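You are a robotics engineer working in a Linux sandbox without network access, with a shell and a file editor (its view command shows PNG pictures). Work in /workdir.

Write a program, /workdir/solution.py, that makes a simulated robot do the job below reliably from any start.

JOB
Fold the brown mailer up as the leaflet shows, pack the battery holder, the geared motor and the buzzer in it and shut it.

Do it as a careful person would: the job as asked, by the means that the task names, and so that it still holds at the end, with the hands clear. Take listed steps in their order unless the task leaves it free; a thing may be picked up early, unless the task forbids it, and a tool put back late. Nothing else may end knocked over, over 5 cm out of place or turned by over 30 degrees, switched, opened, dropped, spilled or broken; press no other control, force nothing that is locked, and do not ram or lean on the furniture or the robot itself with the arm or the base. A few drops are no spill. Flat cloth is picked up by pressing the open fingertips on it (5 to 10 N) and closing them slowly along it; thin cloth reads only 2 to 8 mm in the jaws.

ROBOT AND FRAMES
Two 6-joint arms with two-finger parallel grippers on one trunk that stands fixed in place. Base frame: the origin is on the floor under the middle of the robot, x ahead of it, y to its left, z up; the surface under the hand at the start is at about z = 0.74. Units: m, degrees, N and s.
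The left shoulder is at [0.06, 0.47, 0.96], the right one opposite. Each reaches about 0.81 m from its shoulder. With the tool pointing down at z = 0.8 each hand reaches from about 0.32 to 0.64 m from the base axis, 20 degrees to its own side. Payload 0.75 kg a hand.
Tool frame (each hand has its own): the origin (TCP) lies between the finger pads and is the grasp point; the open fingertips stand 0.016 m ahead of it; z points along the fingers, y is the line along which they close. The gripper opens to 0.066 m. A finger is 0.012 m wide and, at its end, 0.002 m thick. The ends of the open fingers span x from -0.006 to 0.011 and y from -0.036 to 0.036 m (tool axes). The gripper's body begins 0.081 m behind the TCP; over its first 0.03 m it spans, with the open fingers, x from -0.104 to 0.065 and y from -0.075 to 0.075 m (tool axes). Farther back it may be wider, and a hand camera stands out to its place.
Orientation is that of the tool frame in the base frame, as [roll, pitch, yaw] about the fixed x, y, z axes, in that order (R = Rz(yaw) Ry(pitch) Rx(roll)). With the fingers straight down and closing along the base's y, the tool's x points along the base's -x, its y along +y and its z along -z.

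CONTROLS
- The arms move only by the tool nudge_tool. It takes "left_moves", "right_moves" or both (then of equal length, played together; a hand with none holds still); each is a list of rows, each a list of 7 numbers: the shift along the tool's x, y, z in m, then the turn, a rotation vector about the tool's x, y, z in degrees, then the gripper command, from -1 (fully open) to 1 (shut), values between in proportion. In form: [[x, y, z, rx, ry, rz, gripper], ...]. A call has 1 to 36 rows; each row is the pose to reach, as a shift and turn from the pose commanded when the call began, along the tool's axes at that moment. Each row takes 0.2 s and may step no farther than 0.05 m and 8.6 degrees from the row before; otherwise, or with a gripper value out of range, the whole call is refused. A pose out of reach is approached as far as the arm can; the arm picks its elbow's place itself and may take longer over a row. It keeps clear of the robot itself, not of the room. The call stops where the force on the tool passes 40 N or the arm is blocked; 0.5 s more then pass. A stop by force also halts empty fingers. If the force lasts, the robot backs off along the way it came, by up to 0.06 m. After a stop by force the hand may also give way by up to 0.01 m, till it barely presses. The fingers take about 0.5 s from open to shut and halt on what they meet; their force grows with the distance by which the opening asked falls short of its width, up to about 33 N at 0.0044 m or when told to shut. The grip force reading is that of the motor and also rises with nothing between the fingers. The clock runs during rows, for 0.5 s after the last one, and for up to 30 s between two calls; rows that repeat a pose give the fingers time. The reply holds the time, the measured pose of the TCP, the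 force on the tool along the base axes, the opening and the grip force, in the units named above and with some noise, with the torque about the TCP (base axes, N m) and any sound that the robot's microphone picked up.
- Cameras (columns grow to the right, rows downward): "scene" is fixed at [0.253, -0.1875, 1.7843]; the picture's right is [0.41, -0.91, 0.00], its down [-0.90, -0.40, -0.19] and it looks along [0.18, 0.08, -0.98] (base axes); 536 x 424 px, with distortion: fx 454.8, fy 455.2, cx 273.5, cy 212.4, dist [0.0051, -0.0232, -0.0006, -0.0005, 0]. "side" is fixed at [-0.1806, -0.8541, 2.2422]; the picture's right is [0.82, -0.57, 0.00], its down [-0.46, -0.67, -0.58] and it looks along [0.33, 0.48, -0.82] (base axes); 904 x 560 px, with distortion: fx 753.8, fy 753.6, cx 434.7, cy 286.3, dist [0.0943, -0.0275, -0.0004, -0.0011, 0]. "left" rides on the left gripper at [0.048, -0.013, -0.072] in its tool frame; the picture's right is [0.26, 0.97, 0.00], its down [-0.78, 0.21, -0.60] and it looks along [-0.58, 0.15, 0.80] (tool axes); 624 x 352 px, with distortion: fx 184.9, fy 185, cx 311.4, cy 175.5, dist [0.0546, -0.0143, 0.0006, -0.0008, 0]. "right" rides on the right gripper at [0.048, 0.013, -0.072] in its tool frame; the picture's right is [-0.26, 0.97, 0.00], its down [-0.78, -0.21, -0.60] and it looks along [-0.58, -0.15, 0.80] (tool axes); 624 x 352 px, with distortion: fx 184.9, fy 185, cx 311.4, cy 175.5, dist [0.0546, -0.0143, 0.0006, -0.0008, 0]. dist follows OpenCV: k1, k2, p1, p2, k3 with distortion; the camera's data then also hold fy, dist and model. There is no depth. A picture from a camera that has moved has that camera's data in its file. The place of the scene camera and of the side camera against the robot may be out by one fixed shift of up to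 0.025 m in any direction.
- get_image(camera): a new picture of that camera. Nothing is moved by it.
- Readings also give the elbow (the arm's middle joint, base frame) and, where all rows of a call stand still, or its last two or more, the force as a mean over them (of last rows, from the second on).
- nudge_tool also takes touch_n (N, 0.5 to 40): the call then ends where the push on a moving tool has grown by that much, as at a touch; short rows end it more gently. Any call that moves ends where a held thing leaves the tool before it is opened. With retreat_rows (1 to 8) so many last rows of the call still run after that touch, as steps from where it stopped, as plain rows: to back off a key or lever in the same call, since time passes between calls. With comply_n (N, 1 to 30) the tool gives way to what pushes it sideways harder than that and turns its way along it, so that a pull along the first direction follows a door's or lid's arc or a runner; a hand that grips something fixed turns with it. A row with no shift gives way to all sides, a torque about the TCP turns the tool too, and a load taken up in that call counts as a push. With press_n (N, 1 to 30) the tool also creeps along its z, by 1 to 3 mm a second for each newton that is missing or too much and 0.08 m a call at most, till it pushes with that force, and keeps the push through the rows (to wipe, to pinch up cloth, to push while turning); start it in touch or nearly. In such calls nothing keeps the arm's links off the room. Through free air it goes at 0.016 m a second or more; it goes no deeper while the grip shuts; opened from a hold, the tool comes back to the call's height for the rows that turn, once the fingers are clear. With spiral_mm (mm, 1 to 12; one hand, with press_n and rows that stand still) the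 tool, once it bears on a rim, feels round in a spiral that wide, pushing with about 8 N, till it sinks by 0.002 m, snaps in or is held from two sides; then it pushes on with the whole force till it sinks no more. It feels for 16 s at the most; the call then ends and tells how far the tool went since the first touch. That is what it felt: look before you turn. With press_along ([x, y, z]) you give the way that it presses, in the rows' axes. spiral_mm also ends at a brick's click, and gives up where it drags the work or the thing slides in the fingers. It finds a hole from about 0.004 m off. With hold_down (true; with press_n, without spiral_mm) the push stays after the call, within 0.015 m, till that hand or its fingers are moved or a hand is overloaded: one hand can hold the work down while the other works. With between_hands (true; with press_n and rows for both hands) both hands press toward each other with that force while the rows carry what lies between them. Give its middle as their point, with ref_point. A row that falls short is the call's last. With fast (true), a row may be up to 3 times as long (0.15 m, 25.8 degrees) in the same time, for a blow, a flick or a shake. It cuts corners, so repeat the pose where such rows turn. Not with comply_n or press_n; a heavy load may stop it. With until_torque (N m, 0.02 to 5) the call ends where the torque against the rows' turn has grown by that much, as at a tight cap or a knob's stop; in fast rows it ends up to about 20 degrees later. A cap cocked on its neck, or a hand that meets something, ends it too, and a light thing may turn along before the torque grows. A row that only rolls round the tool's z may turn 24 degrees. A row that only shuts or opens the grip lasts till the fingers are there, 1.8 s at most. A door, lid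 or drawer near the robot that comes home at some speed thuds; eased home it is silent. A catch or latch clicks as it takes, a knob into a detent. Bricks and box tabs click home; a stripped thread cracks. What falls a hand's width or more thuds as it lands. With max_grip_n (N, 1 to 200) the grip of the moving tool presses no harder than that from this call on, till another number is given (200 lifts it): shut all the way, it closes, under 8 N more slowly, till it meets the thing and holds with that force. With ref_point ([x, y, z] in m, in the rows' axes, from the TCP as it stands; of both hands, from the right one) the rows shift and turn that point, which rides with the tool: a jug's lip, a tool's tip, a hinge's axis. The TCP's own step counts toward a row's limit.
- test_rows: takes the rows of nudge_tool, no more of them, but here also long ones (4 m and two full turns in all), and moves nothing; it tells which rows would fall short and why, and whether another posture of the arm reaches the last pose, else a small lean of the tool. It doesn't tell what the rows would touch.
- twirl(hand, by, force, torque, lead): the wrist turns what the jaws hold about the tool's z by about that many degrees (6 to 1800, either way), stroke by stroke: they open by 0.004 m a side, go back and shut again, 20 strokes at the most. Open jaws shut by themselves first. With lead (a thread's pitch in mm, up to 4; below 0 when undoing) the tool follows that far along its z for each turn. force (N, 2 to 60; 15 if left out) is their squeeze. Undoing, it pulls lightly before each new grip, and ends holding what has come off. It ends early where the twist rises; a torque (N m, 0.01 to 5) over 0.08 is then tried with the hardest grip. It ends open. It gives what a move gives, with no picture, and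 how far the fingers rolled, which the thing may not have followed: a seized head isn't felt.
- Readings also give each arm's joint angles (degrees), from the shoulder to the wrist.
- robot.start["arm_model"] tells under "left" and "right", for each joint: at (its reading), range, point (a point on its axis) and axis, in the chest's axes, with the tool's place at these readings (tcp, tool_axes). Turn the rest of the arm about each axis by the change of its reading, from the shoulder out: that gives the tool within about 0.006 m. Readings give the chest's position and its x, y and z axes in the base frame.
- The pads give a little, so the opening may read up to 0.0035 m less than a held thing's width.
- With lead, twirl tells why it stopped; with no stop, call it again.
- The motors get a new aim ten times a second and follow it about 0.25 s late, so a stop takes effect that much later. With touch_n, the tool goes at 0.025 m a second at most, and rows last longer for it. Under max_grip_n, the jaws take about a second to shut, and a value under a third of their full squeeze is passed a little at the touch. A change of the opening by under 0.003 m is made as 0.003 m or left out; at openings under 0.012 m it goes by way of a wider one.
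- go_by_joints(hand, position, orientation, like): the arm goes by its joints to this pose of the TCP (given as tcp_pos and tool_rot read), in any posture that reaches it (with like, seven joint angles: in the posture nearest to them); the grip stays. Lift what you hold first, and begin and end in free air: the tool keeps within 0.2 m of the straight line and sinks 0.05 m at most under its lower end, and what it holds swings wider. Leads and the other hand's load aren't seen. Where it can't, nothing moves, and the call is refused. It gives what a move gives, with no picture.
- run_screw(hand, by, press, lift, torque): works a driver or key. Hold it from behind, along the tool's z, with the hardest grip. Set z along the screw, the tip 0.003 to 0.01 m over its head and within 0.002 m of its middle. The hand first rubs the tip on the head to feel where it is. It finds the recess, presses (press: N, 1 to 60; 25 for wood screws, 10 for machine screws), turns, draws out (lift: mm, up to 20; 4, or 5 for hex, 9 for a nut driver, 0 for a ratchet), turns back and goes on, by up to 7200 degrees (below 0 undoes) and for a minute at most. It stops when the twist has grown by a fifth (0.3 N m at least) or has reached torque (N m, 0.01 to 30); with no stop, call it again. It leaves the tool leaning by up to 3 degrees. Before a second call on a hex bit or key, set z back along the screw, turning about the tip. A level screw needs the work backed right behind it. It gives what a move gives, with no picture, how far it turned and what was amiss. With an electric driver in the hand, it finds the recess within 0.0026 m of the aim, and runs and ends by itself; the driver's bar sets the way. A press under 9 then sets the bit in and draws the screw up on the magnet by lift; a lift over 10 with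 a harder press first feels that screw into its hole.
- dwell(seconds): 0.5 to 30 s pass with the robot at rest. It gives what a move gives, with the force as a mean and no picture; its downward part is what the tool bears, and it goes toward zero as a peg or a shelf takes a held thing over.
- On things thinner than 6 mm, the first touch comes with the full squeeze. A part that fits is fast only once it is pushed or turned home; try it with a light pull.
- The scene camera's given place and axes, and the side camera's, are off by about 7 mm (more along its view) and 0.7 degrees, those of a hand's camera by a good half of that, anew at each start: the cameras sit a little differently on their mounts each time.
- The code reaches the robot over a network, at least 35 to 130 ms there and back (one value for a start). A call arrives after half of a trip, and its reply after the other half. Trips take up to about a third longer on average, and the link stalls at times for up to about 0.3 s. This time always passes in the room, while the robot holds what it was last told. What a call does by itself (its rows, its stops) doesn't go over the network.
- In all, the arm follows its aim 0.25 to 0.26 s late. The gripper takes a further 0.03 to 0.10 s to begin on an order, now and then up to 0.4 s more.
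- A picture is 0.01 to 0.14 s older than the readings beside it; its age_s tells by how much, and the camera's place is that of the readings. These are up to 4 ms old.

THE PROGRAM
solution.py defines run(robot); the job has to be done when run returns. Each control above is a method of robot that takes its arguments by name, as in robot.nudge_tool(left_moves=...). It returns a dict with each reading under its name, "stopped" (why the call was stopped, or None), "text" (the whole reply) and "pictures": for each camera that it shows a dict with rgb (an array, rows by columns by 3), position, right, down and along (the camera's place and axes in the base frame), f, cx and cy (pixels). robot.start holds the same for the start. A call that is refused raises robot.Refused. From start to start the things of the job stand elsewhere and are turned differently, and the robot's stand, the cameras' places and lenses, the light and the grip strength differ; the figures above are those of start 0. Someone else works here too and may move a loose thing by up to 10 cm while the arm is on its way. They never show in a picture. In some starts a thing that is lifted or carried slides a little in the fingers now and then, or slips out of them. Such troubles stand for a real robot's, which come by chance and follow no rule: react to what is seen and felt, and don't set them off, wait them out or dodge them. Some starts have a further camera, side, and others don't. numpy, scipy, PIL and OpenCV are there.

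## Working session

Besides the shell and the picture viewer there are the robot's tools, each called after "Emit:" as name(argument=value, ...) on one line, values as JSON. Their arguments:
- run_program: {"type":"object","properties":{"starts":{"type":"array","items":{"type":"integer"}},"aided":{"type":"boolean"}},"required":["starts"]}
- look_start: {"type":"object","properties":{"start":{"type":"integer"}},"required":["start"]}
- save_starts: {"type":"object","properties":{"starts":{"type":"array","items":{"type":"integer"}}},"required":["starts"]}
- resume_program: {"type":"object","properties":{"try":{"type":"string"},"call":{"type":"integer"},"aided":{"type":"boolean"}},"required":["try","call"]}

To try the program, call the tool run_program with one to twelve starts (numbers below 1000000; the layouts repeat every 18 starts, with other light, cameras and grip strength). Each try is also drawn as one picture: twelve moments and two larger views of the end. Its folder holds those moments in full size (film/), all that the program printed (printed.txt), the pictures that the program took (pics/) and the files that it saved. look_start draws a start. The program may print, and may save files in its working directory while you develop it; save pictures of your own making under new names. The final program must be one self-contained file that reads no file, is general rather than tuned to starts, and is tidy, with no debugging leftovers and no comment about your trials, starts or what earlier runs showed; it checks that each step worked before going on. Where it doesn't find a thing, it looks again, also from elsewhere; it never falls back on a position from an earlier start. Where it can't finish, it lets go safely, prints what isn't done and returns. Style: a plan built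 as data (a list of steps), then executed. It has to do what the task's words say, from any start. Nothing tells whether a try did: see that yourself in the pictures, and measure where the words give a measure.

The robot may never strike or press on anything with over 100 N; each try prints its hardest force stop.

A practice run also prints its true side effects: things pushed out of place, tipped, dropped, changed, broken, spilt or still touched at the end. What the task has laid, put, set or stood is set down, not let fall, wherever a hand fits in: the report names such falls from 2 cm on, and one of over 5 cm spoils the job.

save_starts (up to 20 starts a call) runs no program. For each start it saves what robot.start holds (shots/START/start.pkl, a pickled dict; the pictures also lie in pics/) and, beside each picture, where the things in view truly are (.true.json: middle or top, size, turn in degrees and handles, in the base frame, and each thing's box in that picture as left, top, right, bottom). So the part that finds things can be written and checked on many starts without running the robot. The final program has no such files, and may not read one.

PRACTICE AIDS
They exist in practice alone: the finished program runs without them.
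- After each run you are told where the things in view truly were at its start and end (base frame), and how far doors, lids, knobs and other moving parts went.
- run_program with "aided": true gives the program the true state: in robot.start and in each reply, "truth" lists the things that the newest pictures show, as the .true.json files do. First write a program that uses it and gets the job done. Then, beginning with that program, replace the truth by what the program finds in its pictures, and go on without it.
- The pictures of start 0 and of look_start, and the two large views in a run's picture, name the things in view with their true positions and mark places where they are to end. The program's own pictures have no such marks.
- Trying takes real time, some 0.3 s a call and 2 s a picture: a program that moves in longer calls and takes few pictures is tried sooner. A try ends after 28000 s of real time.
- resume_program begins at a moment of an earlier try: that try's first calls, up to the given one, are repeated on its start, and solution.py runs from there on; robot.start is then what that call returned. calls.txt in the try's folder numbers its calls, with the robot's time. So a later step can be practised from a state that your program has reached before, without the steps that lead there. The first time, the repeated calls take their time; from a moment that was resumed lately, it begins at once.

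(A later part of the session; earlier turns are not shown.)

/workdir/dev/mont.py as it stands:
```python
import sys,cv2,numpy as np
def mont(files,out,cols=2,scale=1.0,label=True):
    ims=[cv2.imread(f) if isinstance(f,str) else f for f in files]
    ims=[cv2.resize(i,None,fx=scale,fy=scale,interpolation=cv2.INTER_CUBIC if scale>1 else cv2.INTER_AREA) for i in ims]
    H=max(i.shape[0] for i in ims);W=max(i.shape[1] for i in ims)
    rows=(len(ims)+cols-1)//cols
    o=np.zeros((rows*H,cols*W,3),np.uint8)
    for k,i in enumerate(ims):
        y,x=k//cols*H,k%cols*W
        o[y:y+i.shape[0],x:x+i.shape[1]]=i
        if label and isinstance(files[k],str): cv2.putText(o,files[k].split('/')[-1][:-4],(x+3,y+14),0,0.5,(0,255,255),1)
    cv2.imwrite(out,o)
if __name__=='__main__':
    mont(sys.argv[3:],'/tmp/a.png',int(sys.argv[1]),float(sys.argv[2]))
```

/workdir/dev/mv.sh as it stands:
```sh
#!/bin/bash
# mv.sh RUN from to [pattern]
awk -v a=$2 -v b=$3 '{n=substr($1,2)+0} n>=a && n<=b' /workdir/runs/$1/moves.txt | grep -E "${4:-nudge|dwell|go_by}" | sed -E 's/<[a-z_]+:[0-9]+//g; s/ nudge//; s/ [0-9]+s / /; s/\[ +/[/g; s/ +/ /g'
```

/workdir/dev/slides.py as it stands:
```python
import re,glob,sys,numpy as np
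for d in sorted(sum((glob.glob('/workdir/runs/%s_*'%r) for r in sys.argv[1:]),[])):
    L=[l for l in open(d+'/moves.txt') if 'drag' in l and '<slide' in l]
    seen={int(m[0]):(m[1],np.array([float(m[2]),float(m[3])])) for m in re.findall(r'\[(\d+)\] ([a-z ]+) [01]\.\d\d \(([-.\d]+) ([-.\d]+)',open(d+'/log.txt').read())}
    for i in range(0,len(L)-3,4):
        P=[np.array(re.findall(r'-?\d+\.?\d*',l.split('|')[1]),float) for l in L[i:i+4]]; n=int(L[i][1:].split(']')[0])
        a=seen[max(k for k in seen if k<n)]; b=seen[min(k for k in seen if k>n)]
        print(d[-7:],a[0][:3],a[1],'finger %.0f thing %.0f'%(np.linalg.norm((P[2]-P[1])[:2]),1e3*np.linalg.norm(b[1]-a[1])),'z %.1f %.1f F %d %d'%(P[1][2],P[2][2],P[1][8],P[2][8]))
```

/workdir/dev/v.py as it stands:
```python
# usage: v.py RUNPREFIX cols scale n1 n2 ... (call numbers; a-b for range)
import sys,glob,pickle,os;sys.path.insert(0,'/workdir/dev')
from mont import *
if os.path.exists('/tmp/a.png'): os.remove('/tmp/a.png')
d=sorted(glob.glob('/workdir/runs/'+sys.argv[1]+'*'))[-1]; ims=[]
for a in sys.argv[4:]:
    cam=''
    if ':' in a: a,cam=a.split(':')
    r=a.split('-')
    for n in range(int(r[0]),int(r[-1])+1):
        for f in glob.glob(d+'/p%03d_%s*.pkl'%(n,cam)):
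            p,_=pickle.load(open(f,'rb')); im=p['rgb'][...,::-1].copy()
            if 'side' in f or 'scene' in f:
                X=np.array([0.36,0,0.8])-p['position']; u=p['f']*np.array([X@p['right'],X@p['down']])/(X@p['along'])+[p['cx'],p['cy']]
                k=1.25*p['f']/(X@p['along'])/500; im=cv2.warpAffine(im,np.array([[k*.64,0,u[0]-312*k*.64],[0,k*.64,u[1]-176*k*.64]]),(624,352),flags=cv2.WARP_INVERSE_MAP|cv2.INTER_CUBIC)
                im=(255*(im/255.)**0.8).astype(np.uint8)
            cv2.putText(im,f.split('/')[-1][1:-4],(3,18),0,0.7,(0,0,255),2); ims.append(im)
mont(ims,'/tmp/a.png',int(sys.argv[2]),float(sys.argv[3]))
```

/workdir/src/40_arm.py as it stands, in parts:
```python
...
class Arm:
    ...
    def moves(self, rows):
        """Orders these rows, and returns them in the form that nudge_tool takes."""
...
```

Emit:
run_program(starts=[55,57,58,59,63,64,65,66,68,69], aided=true)

```text
start 55: the program ran to its end; ended at 1234 s after 512 calls; force stops 0; side effects: homework motor was dropped, not set down; geared motor was let fall 9 cm into its place; picture: runs/068_start55/film.png
truly, at the start (base frame, m): brown mailer middle [0.433, -0.152, 0.741], turned -132.0 degrees; battery holder middle [0.513, 0.189, 0.749], turned 51.0 degrees; brown mailer inside top [0.436, -0.154, 0.743], turned -132.0 degrees; geared motor middle [0.265, -0.38, 0.749], turned -34.0 degrees; buzzer middle [0.427, -0.444, 0.748], turned 134.0 degrees; brown mailer front wall middle [0.364, -0.09, 0.741], turned to 0.0 degrees (shut 90.0, open 0.0); brown mailer left front ear middle [0.446, 0.0, 0.741], turned to -0.0 degrees (shut 90.0, open 0.0); brown mailer right front ear middle [0.284, -0.181, 0.741], turned to -0.0 degrees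 (shut 90.0, open 0.0); brown mailer right inner wall middle [0.296, -0.306, 0.741], turned to 0.0 degrees (shut 90.0, open 0.0); brown mailer right wall top middle [0.32, -0.278, 0.741], turned to 0.0 degrees (shut 90.0, open 0.0); brown mailer right back ear middle [0.421, -0.303, 0.741], turned to 0.0 degrees (shut 90.0, open 0.0); brown mailer right outer wall middle [0.345, -0.25, 0.741], turned to -0.0 degrees (shut 90.0, open 0.0); brown mailer right lid wing middle [0.496, -0.359, 0.741], turned to 0.0 degrees (shut 90.0, open 0.0); brown mailer left outer wall middle [0.522, -0.053, 0.741], turned to -0.0 degrees (shut 90.0, open 0.0); brown mailer left wall top middle [0.547, -0.025, 0.741], turned to 0.0 degrees (shut 90.0, open 0.0); brown mailer back wall middle [0.503, -0.214, 0.741], turned to -0.0 degrees (shut 90.0, open 0.0)
truly, at the end (base frame, m): brown mailer middle [0.366, -0.009, 0.741], turned -91.0 degrees; battery holder middle [0.36, 0.029, 0.752], turned -2.0 degrees; brown mailer inside top [0.37, -0.009, 0.743], turned -91.0 degrees; geared motor middle [0.359, -0.061, 0.752], turned -3.0 degrees; buzzer middle [0.357, -0.018, 0.751], turned -2.0 degrees
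truly, parts that move: brown mailer front wall turns from 90 (shut) to 0 (open) degrees: 0 at the start, 0 to 145.2 on the way, 89.2 at the end; brown mailer left front ear turns from 90 (shut) to 0 (open) degrees: -0 at the start, -24.4 to 160.1 on the way, 89.5 at the end; brown mailer right front ear turns from 90 (shut) to 0 (open) degrees: -0 at the start, -24.4 to 161.3 on the way, 89.5 at the end; brown mailer right inner wall turns from 90 (shut) to 0 (open) degrees: 0 at the start, 0 to 110.6 on the way, 98.7 at the end; brown mailer right wall top turns from 90 (shut) to 0 (open) degrees: 0 at the start, 0 to 87.8 on the way, 80.6 at the end; brown mailer right back ear turns from 90 (shut) to 0 (open) degrees: 0 at the start, -9.4 to 150.7 on the way, 89.5 at the end; brown mailer right outer wall turns from 90 (shut) to 0 (open) degrees: -0 at the start, -0.5 to 90.5 on the way, 89.7 at the end; brown mailer right lid wing turns from 90 (shut) to 0 (open) degrees: 0 at the start, 0 to 155.8 on the way, 93.2 at the end
pack the battery holder: the left hand is empty
pack the geared motor: the right hand is empty
pack the buzzer: the right hand is empty
done

start 57: the program ran to its end; ended at 1307 s after 541 calls; force stops 0; side effects: none; picture: runs/068_start57/film.png
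truly, at the start (base frame, m): brown mailer middle [0.284, 0.008, 0.741], turned -112.0 degrees; battery holder middle [0.346, 0.39, 0.749], turned 79.0 degrees; brown mailer inside top [0.288, 0.006, 0.743], turned -112.0 degrees; geared motor middle [0.382, -0.286, 0.749], turned 140.0 degrees; buzzer middle [0.38, -0.402, 0.748], turned 24.0 degrees; brown mailer left outer wall middle [0.333, 0.131, 0.741], turned to -0.0 degrees (shut 90.0, open 0.0); brown mailer left wall top middle [0.347, 0.165, 0.741], turned to 0.0 degrees (shut 90.0, open 0.0); brown mailer left back ear middle [0.414, 0.087, 0.741], turned to 0.0 degrees (shut 90.0, open 0.0); brown mailer left inner wall middle [0.36, 0.2, 0.741], turned to 0.0 degrees (shut 90.0, open 0.0); brown mailer left front ear middle [0.244, 0.154, 0.741], turned to -0.0 degrees (shut 90.0, open 0.0); brown mailer back wall middle [0.371, -0.027, 0.741], turned to -0.0 degrees (shut 90.0, open 0.0); brown mailer right lid wing middle [0.415, -0.165, 0.741], turned to 0.0 degrees (shut 90.0, open 0.0); brown mailer front wall middle [0.198, 0.042, 0.741], turned to 0.0 degrees (shut 90.0, open 0.0); brown mailer right back ear middle [0.325, -0.139, 0.741], turned to 0.0 degrees (shut 90.0, open 0.0); brown mailer left lid wing middle [0.497, 0.044, 0.741], turned to 0.0 degrees (shut 90.0, open 0.0); brown mailer lid middle [0.456, -0.06, 0.741], turned to -0.0 degrees (shut 90.0, open 0.0)
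truly, at the end (base frame, m): brown mailer middle [0.373, -0.003, 0.741], turned -90.0 degrees; battery holder middle [0.366, 0.041, 0.752], turned 180.0 degrees; brown mailer inside top [0.377, -0.003, 0.743], turned -90.0 degrees; geared motor middle [0.373, -0.05, 0.752], turned 1.0 degrees; buzzer middle [0.367, -0.01, 0.751], turned 168.0 degrees
truly, parts that move: brown mailer left outer wall turns from 90 (shut) to 0 (open) degrees: -0 at the start, -0 to 90.4 on the way, 89.6 at the end; brown mailer left wall top turns from 90 (shut) to 0 (open) degrees: 0 at the start, 0 to 98.8 on the way, 84.2 at the end; brown mailer left back ear turns from 90 (shut) to 0 (open) degrees: 0 at the start, -9.3 to 153.1 on the way, 89.5 at the end; brown mailer left inner wall turns from 90 (shut) to 0 (open) degrees: 0 at the start, 0 to 107.7 on the way, 95.2 at the end; brown mailer left front ear turns from 90 (shut) to 0 (open) degrees: -0 at the start, -23.9 to 157.7 on the way, 89.5 at the end; brown mailer back wall turns from 90 (shut) to 0 (open) degrees: -0 at the start, -0 to 100.9 on the way, 91.1 at the end; brown mailer right lid wing turns from 90 (shut) to 0 (open) degrees: 0 at the start, 0 to 150.3 on the way, 89.8 at the end; brown mailer front wall turns from 90 (shut) to 0 (open) degrees: 0 at the start, 0 to 145 on the way, 89.2 at the end
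pack the battery holder: the left hand is empty
pack the geared motor: the right hand is empty
pack the geared motor: the geared motor is no longer where it was
done

start 58: the program ran to its end; ended at 1255 s after 569 calls; force stops 0; side effects: homework motor on the floor; homework motor was dropped, not set down; homework holder was dropped, not set down; battery holder was let fall 9 cm into its place; picture: runs/068_start58/film.png
truly, at the start (base frame, m): brown mailer middle [0.419, 0.112, 0.741], turned -49.0 degrees; battery holder middle [0.301, 0.464, 0.749], turned -82.0 degrees; brown mailer inside top [0.422, 0.115, 0.743], turned -49.0 degrees; geared motor middle [0.551, -0.252, 0.749], turned 146.0 degrees; buzzer middle [0.479, -0.16, 0.748], turned -127.0 degrees; brown mailer left back ear middle [0.409, 0.264, 0.741], turned to 0.0 degrees (shut 90.0, open 0.0); brown mailer left outer wall middle [0.332, 0.212, 0.741], turned to -0.0 degrees (shut 90.0, open 0.0); brown mailer back wall middle [0.49, 0.173, 0.741], turned to -0.0 degrees (shut 90.0, open 0.0); brown mailer left wall top middle [0.308, 0.241, 0.741], turned to 0.0 degrees (shut 90.0, open 0.0); brown mailer left lid wing middle [0.485, 0.318, 0.741], turned to 0.0 degrees (shut 90.0, open 0.0); brown mailer left inner wall middle [0.284, 0.268, 0.741], turned to 0.0 degrees (shut 90.0, open 0.0); brown mailer left front ear middle [0.271, 0.144, 0.741], turned to -0.0 degrees (shut 90.0, open 0.0); brown mailer lid middle [0.559, 0.233, 0.741], turned to -0.0 degrees (shut 90.0, open 0.0); brown mailer front wall middle [0.349, 0.052, 0.741], turned to 0.0 degrees (shut 90.0, open 0.0); brown mailer right back ear middle [0.568, 0.081, 0.741], turned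 to 0.0 degrees (shut 90.0, open 0.0); brown mailer right outer wall middle [0.506, 0.012, 0.741], turned to -0.0 degrees (shut 90.0, open 0.0)
truly, at the end (base frame, m): brown mailer middle [0.412, 0.018, 0.741], turned -82.0 degrees; battery holder middle [0.394, 0.078, 0.752], turned -164.0 degrees; brown mailer inside top [0.415, 0.018, 0.743], turned -82.0 degrees; geared motor middle [0.241, 0.373, 0.009], turned 93.0 degrees; buzzer middle [0.64, -0.21, 0.748], turned -131.0 degrees
truly, parts that move: brown mailer left back ear turns from 90 (shut) to 0 (open) degrees: 0 at the start, -9.9 to 150.7 on the way, 89.5 at the end; brown mailer left outer wall turns from 90 (shut) to 0 (open) degrees: -0 at the start, -0.4 to 90.4 on the way, 89.6 at the end; brown mailer back wall turns from 90 (shut) to 0 (open) degrees: -0 at the start, -0 to 100.9 on the way, 89.4 at the end; brown mailer left wall top turns from 90 (shut) to 0 (open) degrees: 0 at the start, 0 to 98.7 on the way, 86.2 at the end; brown mailer left lid wing turns from 90 (shut) to 0 (open) degrees: 0 at the start, 0 to 1.5 on the way, 1.2 at the end; brown mailer left inner wall turns from 90 (shut) to 0 (open) degrees: 0 at the start, -0.1 to 106.2 on the way, 93.2 at the end; brown mailer left front ear turns from 90 (shut) to 0 (open) degrees: -0 at the start, -23.9 to 161.1 on the way, 89.5 at the end; brown mailer lid turns from 90 (shut) to 0 (open) degrees: -0 at the start, -0.5 to 10.1 on the way, 0.3 at the end
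fold the right side and lock it: the tabs did not click home
pack the battery holder: the left hand is empty
pack the geared motor: the right hand is empty
pack the geared motor: not to be seen: geared motor
pack the geared motor: not to be seen: geared motor
pack the geared motor: not to be seen: geared motor
pack the geared motor: not to be seen: geared motor
pack the geared motor: not to be seen: geared motor
Not done: pack the geared motor

start 59: the program ran to its end; ended at 1415 s after 586 calls; force stops 0; side effects: none; picture: runs/068_start59/film.png
truly, at the start (base frame, m): brown mailer middle [0.351, 0.044, 0.741], turned -70.0 degrees; battery holder middle [0.271, 0.313, 0.749], turned -135.0 degrees; brown mailer inside top [0.355, 0.045, 0.743], turned -70.0 degrees; geared motor middle [0.678, -0.192, 0.749], turned -45.0 degrees; buzzer middle [0.479, -0.227, 0.748], turned 157.0 degrees; brown mailer right inner wall middle [0.423, -0.15, 0.741], turned to 0.0 degrees (shut 90.0, open 0.0); brown mailer right wall top middle [0.41, -0.116, 0.741], turned to 0.0 degrees (shut 90.0, open 0.0); brown mailer right front ear middle [0.307, -0.102, 0.741], turned to -0.0 degrees (shut 90.0, open 0.0); brown mailer right outer wall middle [0.397, -0.081, 0.741], turned to -0.0 degrees (shut 90.0, open 0.0); brown mailer left outer wall middle [0.305, 0.168, 0.741], turned to -0.0 degrees (shut 90.0, open 0.0); brown mailer left wall top middle [0.291, 0.203, 0.741], turned to 0.0 degrees (shut 90.0, open 0.0); brown mailer left back ear middle [0.394, 0.189, 0.741], turned to 0.0 degrees (shut 90.0, open 0.0); brown mailer left front ear middle [0.223, 0.125, 0.741], turned to -0.0 degrees (shut 90.0, open 0.0); brown mailer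 back wall middle [0.438, 0.076, 0.741], turned to -0.0 degrees (shut 90.0, open 0.0); brown mailer front wall middle [0.264, 0.011, 0.741], turned to 0.0 degrees (shut 90.0, open 0.0); brown mailer left inner wall middle [0.279, 0.237, 0.741], turned to 0.0 degrees (shut 90.0, open 0.0)
truly, at the end (base frame, m): brown mailer middle [0.369, -0.003, 0.741], turned -91.0 degrees; battery holder middle [0.366, 0.038, 0.752], turned -2.0 degrees; brown mailer inside top [0.373, -0.003, 0.743], turned -91.0 degrees; geared motor middle [0.371, -0.055, 0.752], turned -2.0 degrees; buzzer middle [0.364, -0.009, 0.751], turned -180.0 degrees
truly, parts that move: brown mailer right inner wall turns from 90 (shut) to 0 (open) degrees: 0 at the start, 0 to 112 on the way, 99.1 at the end; brown mailer right wall top turns from 90 (shut) to 0 (open) degrees: 0 at the start, 0 to 80.4 on the way, 80.2 at the end; brown mailer right front ear turns from 90 (shut) to 0 (open) degrees: -0 at the start, -26.8 to 158.7 on the way, 89.5 at the end; brown mailer right outer wall turns from 90 (shut) to 0 (open) degrees: -0 at the start, -0.1 to 90.3 on the way, 89.7 at the end; brown mailer left outer wall turns from 90 (shut) to 0 (open) degrees: -0 at the start, -0.3 to 90.4 on the way, 89.6 at the end; brown mailer left wall top turns from 90 (shut) to 0 (open) degrees: 0 at the start, 0 to 98.8 on the way, 90.8 at the end; brown mailer left back ear turns from 90 (shut) to 0 (open) degrees: 0 at the start, -9.4 to 151.6 on the way, 89.5 at the end; brown mailer left front ear turns from 90 (shut) to 0 (open) degrees: -0 at the start, -26.8 to 162.9 on the way, 89.5 at the end
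fold the left side and lock it: the tabs did not click home
pack the battery holder: the left hand is empty
pack the geared motor: the right hand is empty
done

start 63: the program ran to its end; ended at 1394 s after 591 calls; force stops 0; side effects: none; picture: runs/068_start63/film.png
truly, at the start (base frame, m): brown mailer middle [0.317, -0.12, 0.741], turned -50.0 degrees; battery holder middle [0.253, 0.386, 0.749], turned -73.0 degrees; brown mailer inside top [0.32, -0.117, 0.743], turned -50.0 degrees; geared motor middle [0.357, -0.372, 0.749], turned -142.0 degrees; buzzer middle [0.256, -0.415, 0.748], turned 118.0 degrees; brown mailer left outer wall middle [0.232, -0.018, 0.741], turned to -0.0 degrees (shut 90.0, open 0.0); brown mailer left back ear middle [0.31, 0.032, 0.741], turned to 0.0 degrees (shut 90.0, open 0.0); brown mailer left wall top middle [0.208, 0.011, 0.741], turned to 0.0 degrees (shut 90.0, open 0.0); brown mailer back wall middle [0.388, -0.06, 0.741], turned to -0.0 degrees (shut 90.0, open 0.0); brown mailer left inner wall middle [0.185, 0.039, 0.741], turned to 0.0 degrees (shut 90.0, open 0.0); brown mailer left front ear middle [0.169, -0.085, 0.741], turned to -0.0 degrees (shut 90.0, open 0.0); brown mailer left lid wing middle [0.387, 0.085, 0.741], turned to 0.0 degrees (shut 90.0, open 0.0); brown mailer front wall middle [0.245, -0.179, 0.741], turned to 0.0 degrees (shut 90.0, open 0.0); brown mailer lid middle [0.458, -0.002, 0.741], turned to -0.0 degrees (shut 90.0, open 0.0); brown mailer right front ear middle [0.324, -0.271, 0.741], turned to -0.0 degrees (shut 90.0, open 0.0); brown mailer right back ear middle [0.465, -0.154, 0.741], turned to 0.0 degrees (shut 90.0, open 0.0)
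truly, at the end (base frame, m): brown mailer middle [0.371, -0.002, 0.741], turned -91.0 degrees; battery holder middle [0.366, 0.043, 0.752], turned 179.0 degrees; brown mailer inside top [0.375, -0.002, 0.743], turned -91.0 degrees; geared motor middle [0.376, -0.046, 0.752], turned 0.0 degrees; buzzer middle [0.364, -0.003, 0.751], turned 6.0 degrees
truly, parts that move: brown mailer left outer wall turns from 90 (shut) to 0 (open) degrees: -0 at the start, -0 to 90.4 on the way, 89.6 at the end; brown mailer left back ear turns from 90 (shut) to 0 (open) degrees: 0 at the start, -8.9 to 151.4 on the way, 89.5 at the end; brown mailer left wall top turns from 90 (shut) to 0 (open) degrees: 0 at the start, 0 to 97.6 on the way, 91.9 at the end; brown mailer back wall turns from 90 (shut) to 0 (open) degrees: -0 at the start, -0 to 101.7 on the way, 91.1 at the end; brown mailer left inner wall turns from 90 (shut) to 0 (open) degrees: 0 at the start, 0 to 107.1 on the way, 87.5 at the end; brown mailer left front ear turns from 90 (shut) to 0 (open) degrees: -0 at the start, -26.4 to 160.7 on the way, 89.5 at the end; brown mailer left lid wing turns from 90 (shut) to 0 (open) degrees: 0 at the start, 0 to 152.4 on the way, 91.2 at the end; brown mailer front wall turns from 90 (shut) to 0 (open) degrees: 0 at the start, 0 to 145.9 on the way, 89.2 at the end
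pack the battery holder: the battery holder lies awkwardly
pack the battery holder: the left hand is empty
pack the buzzer: the right hand is empty
done

start 64: the program ran to its end; ended at 1416 s after 680 calls; force stops 0; side effects: homework buzzer was dropped, not set down; buzzer was let fall 7 cm into its place; picture: runs/068_start64/film.png
truly, at the start (base frame, m): brown mailer middle [0.271, -0.103, 0.741], turned -106.0 degrees; battery holder middle [0.497, 0.196, 0.749], turned 117.0 degrees; brown mailer inside top [0.275, -0.104, 0.743], turned -106.0 degrees; geared motor middle [0.366, -0.358, 0.749], turned 90.0 degrees; buzzer middle [0.39, -0.477, 0.748], turned -109.0 degrees; brown mailer left outer wall middle [0.308, 0.024, 0.741], turned to -0.0 degrees (shut 90.0, open 0.0); brown mailer left front ear middle [0.217, 0.039, 0.741], turned to -0.0 degrees (shut 90.0, open 0.0); brown mailer left wall top middle [0.319, 0.06, 0.741], turned to 0.0 degrees (shut 90.0, open 0.0); brown mailer left back ear middle [0.393, -0.012, 0.741], turned to 0.0 degrees (shut 90.0, open 0.0); brown mailer front wall middle [0.182, -0.077, 0.741], turned to 0.0 degrees (shut 90.0, open 0.0); brown mailer back wall middle [0.361, -0.129, 0.741], turned to -0.0 degrees (shut 90.0, open 0.0); brown mailer left inner wall middle [0.329, 0.095, 0.741], turned to 0.0 degrees (shut 90.0, open 0.0); brown mailer left lid wing middle [0.48, -0.047, 0.741], turned to 0.0 degrees (shut 90.0, open 0.0); brown mailer lid middle [0.448, -0.155, 0.741], turned to -0.0 degrees (shut 90.0, open 0.0); brown mailer right outer wall middle [0.234, -0.23, 0.741], turned to -0.0 degrees (shut 90.0, open 0.0); brown mailer right front ear middle [0.149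, -0.194, 0.741], turned to -0.0 degrees (shut 90.0, open 0.0)
truly, at the end (base frame, m): brown mailer middle [0.369, 0.001, 0.741], turned -91.0 degrees; battery holder middle [0.363, 0.045, 0.752], turned 179.0 degrees; brown mailer inside top [0.373, 0.001, 0.743], turned -91.0 degrees; geared motor middle [0.367, -0.041, 0.752], turned -2.0 degrees; buzzer middle [0.359, -0.154, 0.757], turned 1.0 degrees
truly, parts that move: brown mailer left outer wall turns from 90 (shut) to 0 (open) degrees: -0 at the start, -0 to 90.4 on the way, 89.6 at the end; brown mailer left front ear turns from 90 (shut) to 0 (open) degrees: -0 at the start, -32.7 to 160.7 on the way, 89.5 at the end; brown mailer left wall top turns from 90 (shut) to 0 (open) degrees: 0 at the start, 0 to 98.2 on the way, 93.1 at the end; brown mailer left back ear turns from 90 (shut) to 0 (open) degrees: 0 at the start, -9.3 to 153.1 on the way, 89.5 at the end; brown mailer front wall turns from 90 (shut) to 0 (open) degrees: 0 at the start, 0 to 148.1 on the way, 89.7 at the end; brown mailer back wall turns from 90 (shut) to 0 (open) degrees: -0 at the start, -0 to 100.9 on the way, 89.4 at the end; brown mailer left inner wall turns from 90 (shut) to 0 (open) degrees: 0 at the start, 0 to 106 on the way, 86.3 at the end; brown mailer left lid wing turns from 90 (shut) to 0 (open) degrees: 0 at the start, 0 to 0.1 on the way, 0.1 at the end
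fold the right side and lock it: the tabs did not click home
pack the battery holder: the left hand is empty
pack the battery holder: the battery holder is no longer where it was
pack the geared motor: the right hand is empty
pack the buzzer: the right hand is empty
pack the buzzer: the buzzer is no longer where it was
pack the buzzer: not to be seen: buzzer
pack the buzzer: not to be seen: buzzer
pack the buzzer: not to be seen: buzzer
pack the buzzer: not to be seen: buzzer
Not done: pack the buzzer

start 65: the program ran to its end; ended at 1238 s after 602 calls; force stops 0; side effects: homework buzzer was dropped, not set down; buzzer was let fall 6 cm into its place; picture: runs/068_start65/film.png
truly, at the start (base frame, m): brown mailer middle [0.316, -0.016, 0.741], turned -108.0 degrees; battery holder middle [0.274, 0.261, 0.749], turned -117.0 degrees; brown mailer inside top [0.319, -0.017, 0.743], turned -108.0 degrees; geared motor middle [0.4, -0.482, 0.749], turned 80.0 degrees; buzzer middle [0.298, -0.392, 0.748], turned 138.0 degrees; brown mailer left outer wall middle [0.357, 0.11, 0.741], turned to -0.0 degrees (shut 90.0, open 0.0); brown mailer left back ear middle [0.441, 0.07, 0.741], turned to 0.0 degrees (shut 90.0, open 0.0); brown mailer left wall top middle [0.369, 0.145, 0.741], turned to 0.0 degrees (shut 90.0, open 0.0); brown mailer left front ear middle [0.267, 0.128, 0.741], turned to -0.0 degrees (shut 90.0, open 0.0); brown mailer back wall middle [0.404, -0.045, 0.741], turned to -0.0 degrees (shut 90.0, open 0.0); brown mailer front wall middle [0.228, 0.013, 0.741], turned to 0.0 degrees (shut 90.0, open 0.0); brown mailer left inner wall middle [0.381, 0.18, 0.741], turned to 0.0 degrees (shut 90.0, open 0.0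); brown mailer right inner wall middle [0.25, -0.212, 0.741], turned to 0.0 degrees (shut 90.0, open 0.0); brown mailer right back ear middle [0.364, -0.16, 0.741], turned to 0.0 degrees (shut 90.0, open 0.0); brown mailer right wall top middle [0.262, -0.177, 0.741], turned to 0.0 degrees (shut 90.0, open 0.0); brown mailer right outer wall middle [0.274, -0.142, 0.741], turned to -0.0 degrees (shut 90.0, open 0.0)
truly, at the end (base frame, m): brown mailer middle [0.369, 0.011, 0.741], turned -91.0 degrees; battery holder middle [0.368, 0.056, 0.752], turned 179.0 degrees; brown mailer inside top [0.373, 0.011, 0.743], turned -91.0 degrees; geared motor middle [0.374, -0.032, 0.752], turned -2.0 degrees; buzzer middle [0.364, -0.032, 0.77], turned 180.0 degrees
truly, parts that move: brown mailer left outer wall turns from 90 (shut) to 0 (open) degrees: -0 at the start, -0 to 90.4 on the way, 89.6 at the end; brown mailer left back ear turns from 90 (shut) to 0 (open) degrees: 0 at the start, -9.2 to 153.7 on the way, 89.5 at the end; brown mailer left wall top turns from 90 (shut) to 0 (open) degrees: 0 at the start, 0 to 98.9 on the way, 84.7 at the end; brown mailer left front ear turns from 90 (shut) to 0 (open) degrees: -0 at the start, -21.7 to 158.8 on the way, 89.5 at the end; brown mailer back wall turns from 90 (shut) to 0 (open) degrees: -0 at the start, -0 to 100.5 on the way, 89.4 at the end; brown mailer front wall turns from 90 (shut) to 0 (open) degrees: 0 at the start, 0 to 144.3 on the way, 89.6 at the end; brown mailer left inner wall turns from 90 (shut) to 0 (open) degrees: 0 at the start, 0 to 109.8 on the way, 94.7 at the end; brown mailer right inner wall turns from 90 (shut) to 0 (open) degrees: 0 at the start, 0 to 110.3 on the way, 98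 at the end
pack the geared motor: the right hand is empty
pack the geared motor: the geared motor is no longer where it was
pack the buzzer: the right hand is empty
pack the buzzer: not to be seen: buzzer
pack the buzzer: not to be seen: buzzer
pack the buzzer: not to be seen: buzzer
pack the buzzer: not to be seen: buzzer
pack the buzzer: not to be seen: buzzer
Not done: pack the buzzer

start 66: the program ran to its end; ended at 1338 s after 525 calls; force stops 0; side effects: none; picture: runs/068_start66/film.png
truly, at the start (base frame, m): brown mailer middle [0.302, 0.067, 0.741], turned -85.0 degrees; battery holder middle [0.301, 0.384, 0.749], turned 57.0 degrees; brown mailer inside top [0.306, 0.067, 0.743], turned -85.0 degrees; geared motor middle [0.465, -0.289, 0.749], turned 116.0 degrees; buzzer middle [0.392, -0.22, 0.748], turned 49.0 degrees; brown mailer left back ear middle [0.383, 0.195, 0.741], turned to 0.0 degrees (shut 90.0, open 0.0); brown mailer left outer wall middle [0.29, 0.199, 0.741], turned to -0.0 degrees (shut 90.0, open 0.0); brown mailer left wall top middle [0.287, 0.236, 0.741], turned to 0.0 degrees (shut 90.0, open 0.0); brown mailer left inner wall middle [0.284, 0.273, 0.741], turned to 0.0 degrees (shut 90.0, open 0.0); brown mailer left lid wing middle [0.476, 0.194, 0.741], turned to 0.0 degrees (shut 90.0, open 0.0); brown mailer back wall middle [0.394, 0.075, 0.741], turned to -0.0 degrees (shut 90.0, open 0.0); brown mailer left front ear middle [0.2, 0.18, 0.741], turned to -0.0 degrees (shut 90.0, open 0.0); brown mailer right wall top middle [0.316, -0.102, 0.741], turned to 0.0 degrees (shut 90.0, open 0.0); brown mailer right outer wall middle [0.313, -0.065, 0.741], turned to -0.0 degrees (shut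 90.0, open 0.0); brown mailer right inner wall middle [0.319, -0.139, 0.741], turned to 0.0 degrees (shut 90.0, open 0.0); brown mailer lid middle [0.485, 0.082, 0.741], turned to -0.0 degrees (shut 90.0, open 0.0)
truly, at the end (base frame, m): brown mailer middle [0.371, 0.003, 0.741], turned -90.0 degrees; battery holder middle [0.367, 0.044, 0.752], turned -1.0 degrees; brown mailer inside top [0.375, 0.003, 0.743], turned -90.0 degrees; geared motor middle [0.363, -0.048, 0.752], turned -180.0 degrees; buzzer middle [0.369, -0.007, 0.751], turned -178.0 degrees
truly, parts that move: brown mailer left back ear turns from 90 (shut) to 0 (open) degrees: 0 at the start, -10 to 150.8 on the way, 89.5 at the end; brown mailer left outer wall turns from 90 (shut) to 0 (open) degrees: -0 at the start, -0.2 to 90.4 on the way, 89.6 at the end; brown mailer left wall top turns from 90 (shut) to 0 (open) degrees: 0 at the start, 0 to 98.1 on the way, 88.7 at the end; brown mailer left inner wall turns from 90 (shut) to 0 (open) degrees: 0 at the start, -0.2 to 108 on the way, 90.7 at the end; brown mailer left lid wing turns from 90 (shut) to 0 (open) degrees: 0 at the start, 0 to 156.2 on the way, 93.6 at the end; brown mailer back wall turns from 90 (shut) to 0 (open) degrees: -0 at the start, -0 to 101 on the way, 91.1 at the end; brown mailer left front ear turns from 90 (shut) to 0 (open) degrees: -0 at the start, -27.9 to 160.2 on the way, 89.5 at the end; brown mailer right wall top turns from 90 (shut) to 0 (open) degrees: 0 at the start, 0 to 86.7 on the way, 85.1 at the end
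fold the left side and lock it: the tabs did not click home
pack the geared motor: the geared motor lies awkwardly
done

start 68: the program ran to its end; ended at 1670 s after 748 calls; force stops 0; side effects: none; picture: runs/068_start68/film.png
truly, at the start (base frame, m): brown mailer middle [0.309, -0.025, 0.741], turned -104.0 degrees; battery holder middle [0.396, 0.338, 0.749], turned 33.0 degrees; brown mailer inside top [0.313, -0.026, 0.743], turned -104.0 degrees; geared motor middle [0.352, -0.459, 0.749], turned 122.0 degrees; buzzer middle [0.489, -0.262, 0.748], turned 80.0 degrees; brown mailer left outer wall middle [0.341, 0.104, 0.741], turned to -0.0 degrees (shut 90.0, open 0.0); brown mailer left back ear middle [0.428, 0.071, 0.741], turned to 0.0 degrees (shut 90.0, open 0.0); brown mailer left wall top middle [0.35, 0.14, 0.741], turned to 0.0 degrees (shut 90.0, open 0.0); brown mailer back wall middle [0.399, -0.047, 0.741], turned to -0.0 degrees (shut 90.0, open 0.0); brown mailer left front ear middle [0.25, 0.115, 0.741], turned to -0.0 degrees (shut 90.0, open 0.0); brown mailer left inner wall middle [0.359, 0.176, 0.741], turned to 0.0 degrees (shut 90.0, open 0.0); brown mailer front wall middle [0.219, -0.002, 0.741], turned to 0.0 degrees (shut 90.0, open 0.0); brown mailer left lid wing middle [0.516, 0.039, 0.741], turned to 0.0 degrees (shut 90.0, open 0.0); brown mailer lid middle [0.488, -0.07, 0.741], turned to -0.0 degrees (shut 90.0, open 0.0); brown mailer right back ear middle [0.368, -0.165, 0.741], turned to 0.0 degrees (shut 90.0, open 0.0); brown mailer right outer wall middle [0.277, -0.153, 0.741], turned to -0.0 degrees (shut 90.0, open 0.0)
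truly, at the end (base frame, m): brown mailer middle [0.374, -0.002, 0.741], turned -91.0 degrees; battery holder middle [0.368, 0.043, 0.752], turned -1.0 degrees; brown mailer inside top [0.378, -0.002, 0.743], turned -91.0 degrees; geared motor middle [0.365, -0.046, 0.752], turned 179.0 degrees; buzzer middle [0.37, -0.005, 0.751], turned 4.0 degrees
truly, parts that move: brown mailer left outer wall turns from 90 (shut) to 0 (open) degrees: -0 at the start, -0.1 to 90.4 on the way, 89.6 at the end; brown mailer left back ear turns from 90 (shut) to 0 (open) degrees: 0 at the start, -9.4 to 150.4 on the way, 89.5 at the end; brown mailer left wall top turns from 90 (shut) to 0 (open) degrees: 0 at the start, 0 to 98.9 on the way, 87.5 at the end; brown mailer back wall turns from 90 (shut) to 0 (open) degrees: -0 at the start, -0.1 to 100.8 on the way, 91.1 at the end; brown mailer left front ear turns from 90 (shut) to 0 (open) degrees: -0 at the start, -25.1 to 158.9 on the way, 89.5 at the end; brown mailer left inner wall turns from 90 (shut) to 0 (open) degrees: 0 at the start, 0 to 102.8 on the way, 91.9 at the end; brown mailer front wall turns from 90 (shut) to 0 (open) degrees: 0 at the start, 0 to 145.5 on the way, 89.2 at the end; brown mailer left lid wing turns from 90 (shut) to 0 (open) degrees: 0 at the start, 0 to 153.2 on the way, 91.7 at the end
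fold the right side and lock it: the tabs did not click home
pack the battery holder: the left hand is empty
pack the battery holder: not to be seen: battery holder
pack the battery holder: not to be seen: battery holder
pack the battery holder: not to be seen: battery holder
pack the battery holder: not to be seen: battery holder
pack the geared motor: the right hand is empty
pack the buzzer: the right hand is empty
pack the buzzer: the buzzer is no longer where it was
done

start 69: the program ran to its end; ended at 1060 s after 491 calls; force stops 0; side effects: none; picture: runs/068_start69/film.png
truly, at the start (base frame, m): brown mailer middle [0.344, 0.047, 0.741], turned -45.0 degrees; battery holder middle [0.252, 0.407, 0.749], turned -169.0 degrees; brown mailer inside top [0.347, 0.05, 0.743], turned -45.0 degrees; geared motor middle [0.602, -0.047, 0.749], turned -83.0 degrees; buzzer middle [0.614, -0.194, 0.748], turned -165.0 degrees; brown mailer left lid wing middle [0.393, 0.257, 0.741], turned to 0.0 degrees (shut 90.0, open 0.0); brown mailer left back ear middle [0.322, 0.197, 0.741], turned to 0.0 degrees (shut 90.0, open 0.0); brown mailer lid middle [0.473, 0.178, 0.741], turned to -0.0 degrees (shut 90.0, open 0.0); brown mailer tuck flap middle [0.535, 0.241, 0.741], turned to -0.0 degrees (shut 90.0, open 0.0); brown mailer back wall middle [0.409, 0.113, 0.741], turned to -0.0 degrees (shut 90.0, open 0.0); brown mailer left outer wall middle [0.249, 0.14, 0.741], turned to -0.0 degrees (shut 90.0, open 0.0); brown mailer left wall top middle [0.223, 0.166, 0.741], turned to 0.0 degrees (shut 90.0, open 0.0); brown mailer left inner wall middle [0.197, 0.192, 0.741], turned to 0.0 degrees (shut 90.0, open 0.0); brown mailer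 right lid wing middle [0.553, 0.1, 0.741], turned to 0.0 degrees (shut 90.0, open 0.0); leaflet middle [0.739, 0.301, 0.873], turned -63.0 degrees; brown mailer right back ear middle [0.495, 0.027, 0.741], turned to 0.0 degrees (shut 90.0, open 0.0)
truly, at the end (base frame, m): brown mailer middle [0.374, -0.005, 0.741], turned -92.0 degrees; battery holder middle [0.173, 0.385, 0.749], turned -170.0 degrees; brown mailer inside top [0.378, -0.005, 0.743], turned -92.0 degrees; geared motor middle [0.496, -0.346, 0.749], turned -72.0 degrees; buzzer middle [0.614, -0.194, 0.748], turned -165.0 degrees
truly, parts that move: brown mailer left lid wing turns from 90 (shut) to 0 (open) degrees: 0 at the start, 0 to 0.1 on the way, 0.1 at the end; brown mailer left back ear turns from 90 (shut) to 0 (open) degrees: 0 at the start, -8.4 to 150 on the way, 89.5 at the end; brown mailer lid turns from 90 (shut) to 0 (open) degrees: -0 at the start, -0.4 to 10.4 on the way, 0.3 at the end; brown mailer tuck flap turns from 90 (shut) to 0 (open) degrees: -0 at the start, -0 to 37.2 on the way, 14.9 at the end; brown mailer back wall turns from 90 (shut) to 0 (open) degrees: -0 at the start, -0 to 100.3 on the way, 89.4 at the end; brown mailer left outer wall turns from 90 (shut) to 0 (open) degrees: -0 at the start, -0 to 90.4 on the way, 89.6 at the end; brown mailer left wall top turns from 90 (shut) to 0 (open) degrees: 0 at the start, 0 to 97 on the way, 86.2 at the end; brown mailer left inner wall turns from 90 (shut) to 0 (open) degrees: 0 at the start, 0 to 106.3 on the way, 93.2 at the end
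pack the battery holder: the battery holder is no longer where it was
pack the battery holder: not to be seen: battery holder
pack the battery holder: not to be seen: battery holder
pack the battery holder: not to be seen: battery holder
pack the battery holder: not to be seen: battery holder
pack the battery holder: not to be seen: battery holder
Not done: pack the battery holder
```

```bash
cd /workdir; grep -E "DROPPED" runs/068_*/log.txt | sed 's/runs.068_start//; s/.log.txt: *DROPPED//' | tr -s ' ' | tr '\n' ';'; echo; sed -n '/STEP 13/,$p' runs/068_start69/log.txt | cut -c1-130 | head -18; dev/mv.sh 068_start69 300 318 | head -14; grep -c "AGAIN 4" runs/068_*/log.txt | tr '\n' ' '; grep "AGAIN 7" runs/068_*/log.txt
```

```text
55 [147] at [45.8 25.4 52.9];55 [324] at [-293.8 53.1 4.5];55 [357] at [ 54.7 -7.1 100.1];55 [384] at [198. -6.2 73.6];57 [305] at [-185.6 -6.7 79. ];57 [367] at [96.7 -6.1 99.3];58 [212] at [-40.4 -60.2 64.9];58 [355] at [-70.3 -5.7 98.9];58 [394] at [221.8 -4. 58.2];59 [160] at [-33.7 -1.9 49.2];59 [273] at [ 42.7 -59. 52.5];59 [373] at [-244.7 -6.1 45.5];59 [441] at [201.3 -6.2 73.1];63 [193] at [ -8.8 -49.6 50.8];63 [376] at [-254.7 -9.2 38.6];63 [464] at [161.7 -8. 93.3];64 [239] at [-39.7 -59.7 66.4];64 [371] at [-135.3 -6.1 100.9];64 [452] at [ 95.1 -7.6 101.3];64 [511] at [ 89.9 -8.8 100.8];65 [332] at [123.7 -7.7 98.7];65 [427] at [ 36.6 -5.9 101. ];66 [275] at [ 39. -60.3 67. ];68 [228] at [-40.5 -58.6 54.3];68 [361] at [-149.3 -6.4 98.8];68 [570] at [453.2 -24.2 2.8];68 [596] at [173.1 -7.6 83.6];
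STEP 13 pack the battery holder call 308 t=822
 [309] covered 0
 [311] battery holder 0.92 (0.244 0.409 -170.0) err(-3.9 1.1 -2.6)
 [317] battery holder 0.00 (0.114 0.185 -5.0) err(86.5 186.5 163.4)
   TROUBLE [317] the battery holder is no longer where it was ['pack:1670', 'slide:1240', 'hover_over:1227']
 [328] watch:1296 (0.374 0.003 -90.3) err(-2.0 -0.1 0.1) 224/301 
 [331] covered 0
AGAIN 13 pack the battery holder call 331 t=853
 [332] covered 0
 [335] battery holder 0.60 (0.136 0.575 180.0) err(-12.8 -191.3 -11.6)
 [337] battery holder -0.00 (0.302 0.050 -5.0) err(-70.0 356.4 163.4)
 [339] battery holder 0.61 (0.370 -0.126 180.0) err(-101.1 542.5 -11.6)
 [341] battery holder 0.56 (0.790 -0.720 180.0) err(-392.7 1208.6 -11.6)
 [343] battery holder 0.61 (0.201 -0.242 180.0) err(88.3 622.0 -11.6)
 [345] battery holder 0.65 (0.642 -0.720 180.0) err(-248.3 1178.8 -11.6)
 [347] battery holder 0.67 (0.097 0.695 180.0) err(1.2 -316.7 -11.6)
   TROUBLE [347] not to be seen: battery holder ['pack:1668', 'find_things:1093']
 [358] watch:1296 (0.373 0.003 -90.3) err(-2.0 -0.1 0.1) 234/306 
[300] lock_side:1570 | l [-85.7 3.7 87. ] off[-1.7 -0.3 2. ] F[-4 -6 3] w0.0
[301] lock_side:1572 | l [-85.5 3.8 69.7] off[-1.5 -0.2 -1.3] F[3 2 16] w0.0
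[302] leave:857 | l [-160.3 3.1 100. ] off[-0.3 -0.9 0. ] F[3 5 -5] w0.0
[303] leave:857 | r [39.8 -62.2 89. ] off[0.8 0.3 -2.5] F[1 0 -6] w30.0
[304] fold_side:1610 | r [240.5 0. 108.3] off[0.5 0. -1.7] F[-3 6 -5] w65.5
[305] watch:1295 | l [-241.2 -0. 108.7] off[-1.2 -0. -1.3] F[3 7 -4] w65.9 | r [239.7 -0.1 110.5] off[-0.3 -0.1 0.5] F[1 -7 1] w65.5
[310] hover_over:1219 | l [-405.6 -133.7 81.8] off[-0.6 1.6 1.8] F[1 6 -5] w65.9
[312] drag:1172 | l [-406.4 -131.5 27.9] off[-1. 0.3 0.9] F[-1 3 4] w0.0
[313] drag:1173 | l [-406.1 -132.7 17. ] off[-0.7 -1. -1. ] F[0 3 4] w0.0
[314] drag:1174 | l [-409.5 -33.3 17.3] off[-2.6 2.5 -0.7] F[0 -5 3] w0.0
[315] drag:1176 | l [-406.9 -35.7 77. ] off[0. 0.1 -1. ] F[0 0 -6] w0.0
[316] hover_over:1219 | l [-411.9 -30.8 80. ] off[-0. 0.5 -0. ] F[0 -1 -6] w65.9
[318] retrace:836 | l [-412. -30.9 80.1] off[-0.1 0.5 0.1] F[1 0 -6] w65.9 | r [242.8 3.8 110.6] off[-0.2 -0.2 0.6] F[1 -6 2] w65.5
runs/068_start55/log.txt:0 runs/068_start57/log.txt:0 runs/068_start58/log.txt:0 runs/068_start59/log.txt:0 runs/068_start63/log.txt:3 runs/068_start64/log.txt:0 runs/068_start65/log.txt:0 runs/068_start66/log.txt:0 runs/068_start68/log.txt:0 runs/068_start69/log.txt:2 
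```

```bash
cd /workdir; python3 dev/v.py 068_start69 3 0.7 311 317 335 337 341 345
```

```text
(no output)
```

View /tmp/a.png

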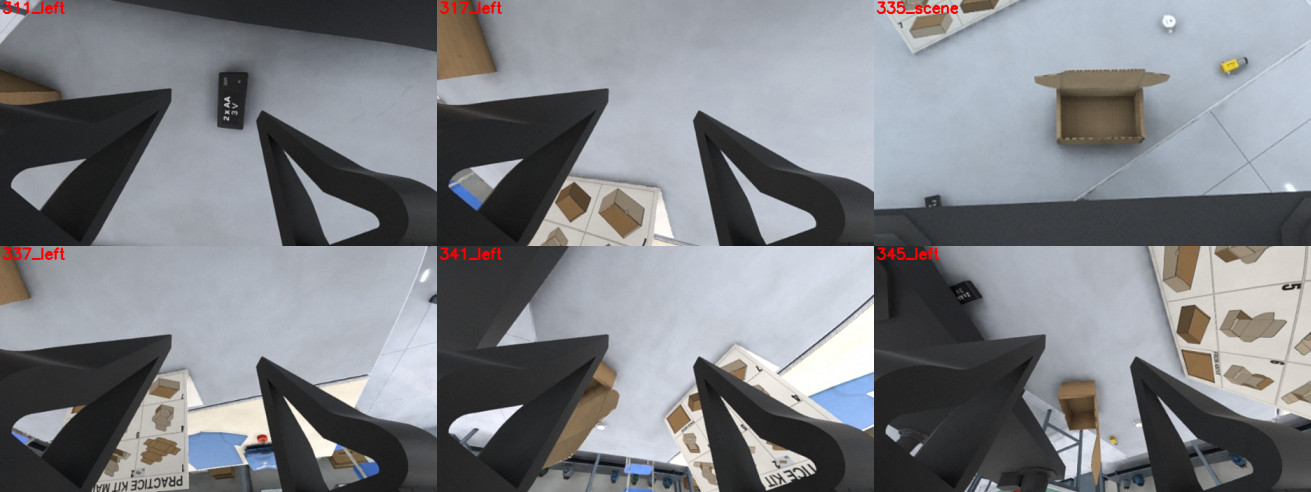

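```bash
cd /workdir; cat > dev/pry.sh <<'EOF'
for d in runs/$1*; do echo -n "$(basename $d): "; grep -E "nudge pry_tuck" $d/moves.txt | grep -v w65 | grep -v w66 | sed -E 's/.*\| (.) .* F\[ *([-0-9]+) +([-0-9]+) +([-0-9]+)\] w(.*)/\1 \5/' | tr '\n' ' ' | sed -E 's/ [lr] / /g'; grep pry_tuck $d/log.txt | grep -oE "tuck=[-0-9()]+" | tr '\n' ' '; echo; done
EOF
bash dev/pry.sh 068; python3 dev/slides.py 068 | awk '{f=0;t=0; for(i=1;i<=NF;i++){if($i=="finger")f=$(i+1); if($i=="thing")t=$(i+1)}; if(t<0.85*f||t>1.3*f)print}'; python3 dev/slides.py 068 | wc -l; grep -B2 "no longer" runs/068_start{57,64,65,68}/log.txt | cut -c10-110; cat runs/068_*/log.txt | grep -E "^ \[[0-9]+\] (bat|gea|buz)" | wc -l
```

```text
068_start55: r 62.9 62.9 62.6 60.0 59.5 54.7 tuck=8(9) 
068_start57: r 62.5 62.3 62.1 60.3 59.8 59.0 tuck=9(9) 
068_start58: l 62.8 62.8 62.6 62.4 58.8 58.4 tuck=8(8) 
068_start59: l 61.6 61.6 61.2 61.2 58.4 58.4 tuck=8(8) 
068_start63: l 60.8 60.8 60.5 60.5 31.7 63.0 62.7 62.7 60.8 19.8 63.4 63.4 49.3 60.8 60.8 60.5 60.5 58.9 58.9 tuck=9(9) 
068_start64: r 62.7 62.7 62.4 62.4 59.7 58.8 tuck=10(9) 
068_start65: r 64.4 64.4 64.4 64.0 63.6 58.9 tuck=9(9) 
068_start66: l 63.3 63.0 63.0 62.7 59.1 59.1 tuck=9(9) 
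068_start68: r 62.1 61.9 61.6 61.4 60.5 59.1 tuck=8(8) 
068_start69: l 62.5 62.2 62.2 62.2 27.8 61.8 61.4 61.4 61.1 59.2 27.4 61.4 61.4 61.1 59.6 58.8 58.8 tuck=4(4) tuck=12(12) 
start57 gea [ 0.371 -0.147] finger 201 thing 441 z 31.0 12.5 F 21 0
start63 bat [0.253 0.383] finger 93 thing 46 z 18.2 16.5 F 15 4
start63 bat [0.299 0.384] finger 49 thing 18 z 17.1 16.6 F 13 3
start65 gea [ 0.366 -0.112] finger 226 thing 496 z 32.8 12.4 F 23 -6
start68 buz [ 0.372 -0.174] finger 152 thing 343 z 11.1 11.4 F 3 -6
start69 gea [ 0.603 -0.035] finger 1 thing 317 z 27.9 17.0 F 4 4
37
start57/log.txt- [388] geared motor 0.84 (0.371 -0.147 170.0) err(-1.8 -2.7 -3.0) tilt90
start57/log.txt- [394] geared motor 0.00 (0.203 -0.555 -5.0) err(326.7 258.1 148.0)
start57/log.txt:   TROUBLE [394] the geared motor is no longer where it was ['pack:1670', 'slide:1240

start64/log.txt- [392] battery holder 0.79 (0.374 0.133 -175.0) err(1.0 -9.7 -173.6)
start64/log.txt- [394] battery holder 0.74 (0.372 0.141 180.0) err(-1.2 -1.3 -178.6)
start64/log.txt:   TROUBLE [394] the battery holder is no longer where it was ['pack:1670', 'slide:12

start64/log.txt- [534] buzzer 0.76 (0.770 -0.385 -35.0) err(407.6 -234.5 -35.6) tilt90
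start64/log.txt- [536] buzzer 0.59 (0.955 -0.450 180.0) err(591.9 -301.9 179.4) tilt90
start64/log.txt:   TROUBLE [536] the buzzer is no longer where it was ['pack:1670', 'slide:1235', 'ho

start65/log.txt- [353] geared motor 0.82 (0.366 -0.112 170.0) err(-6.0 -1.8 -1.1) tilt90
start65/log.txt- [359] geared motor 0.00 (0.142 -0.555 -5.0) err(340.5 339.0 157.9)
start65/log.txt:   TROUBLE [359] the geared motor is no longer where it was ['pack:1670', 'slide:1240

start68/log.txt- [617] buzzer 0.82 (0.372 -0.174 -165.0) err(-3.8 -1.5 11.5)
start68/log.txt- [623] buzzer 0.59 (0.386 -0.517 -140.0) err(80.0 314.0 32.5)
start68/log.txt:   TROUBLE [623] the buzzer is no longer where it was ['pack:1670', 'slide:1240', 'ho
375
```

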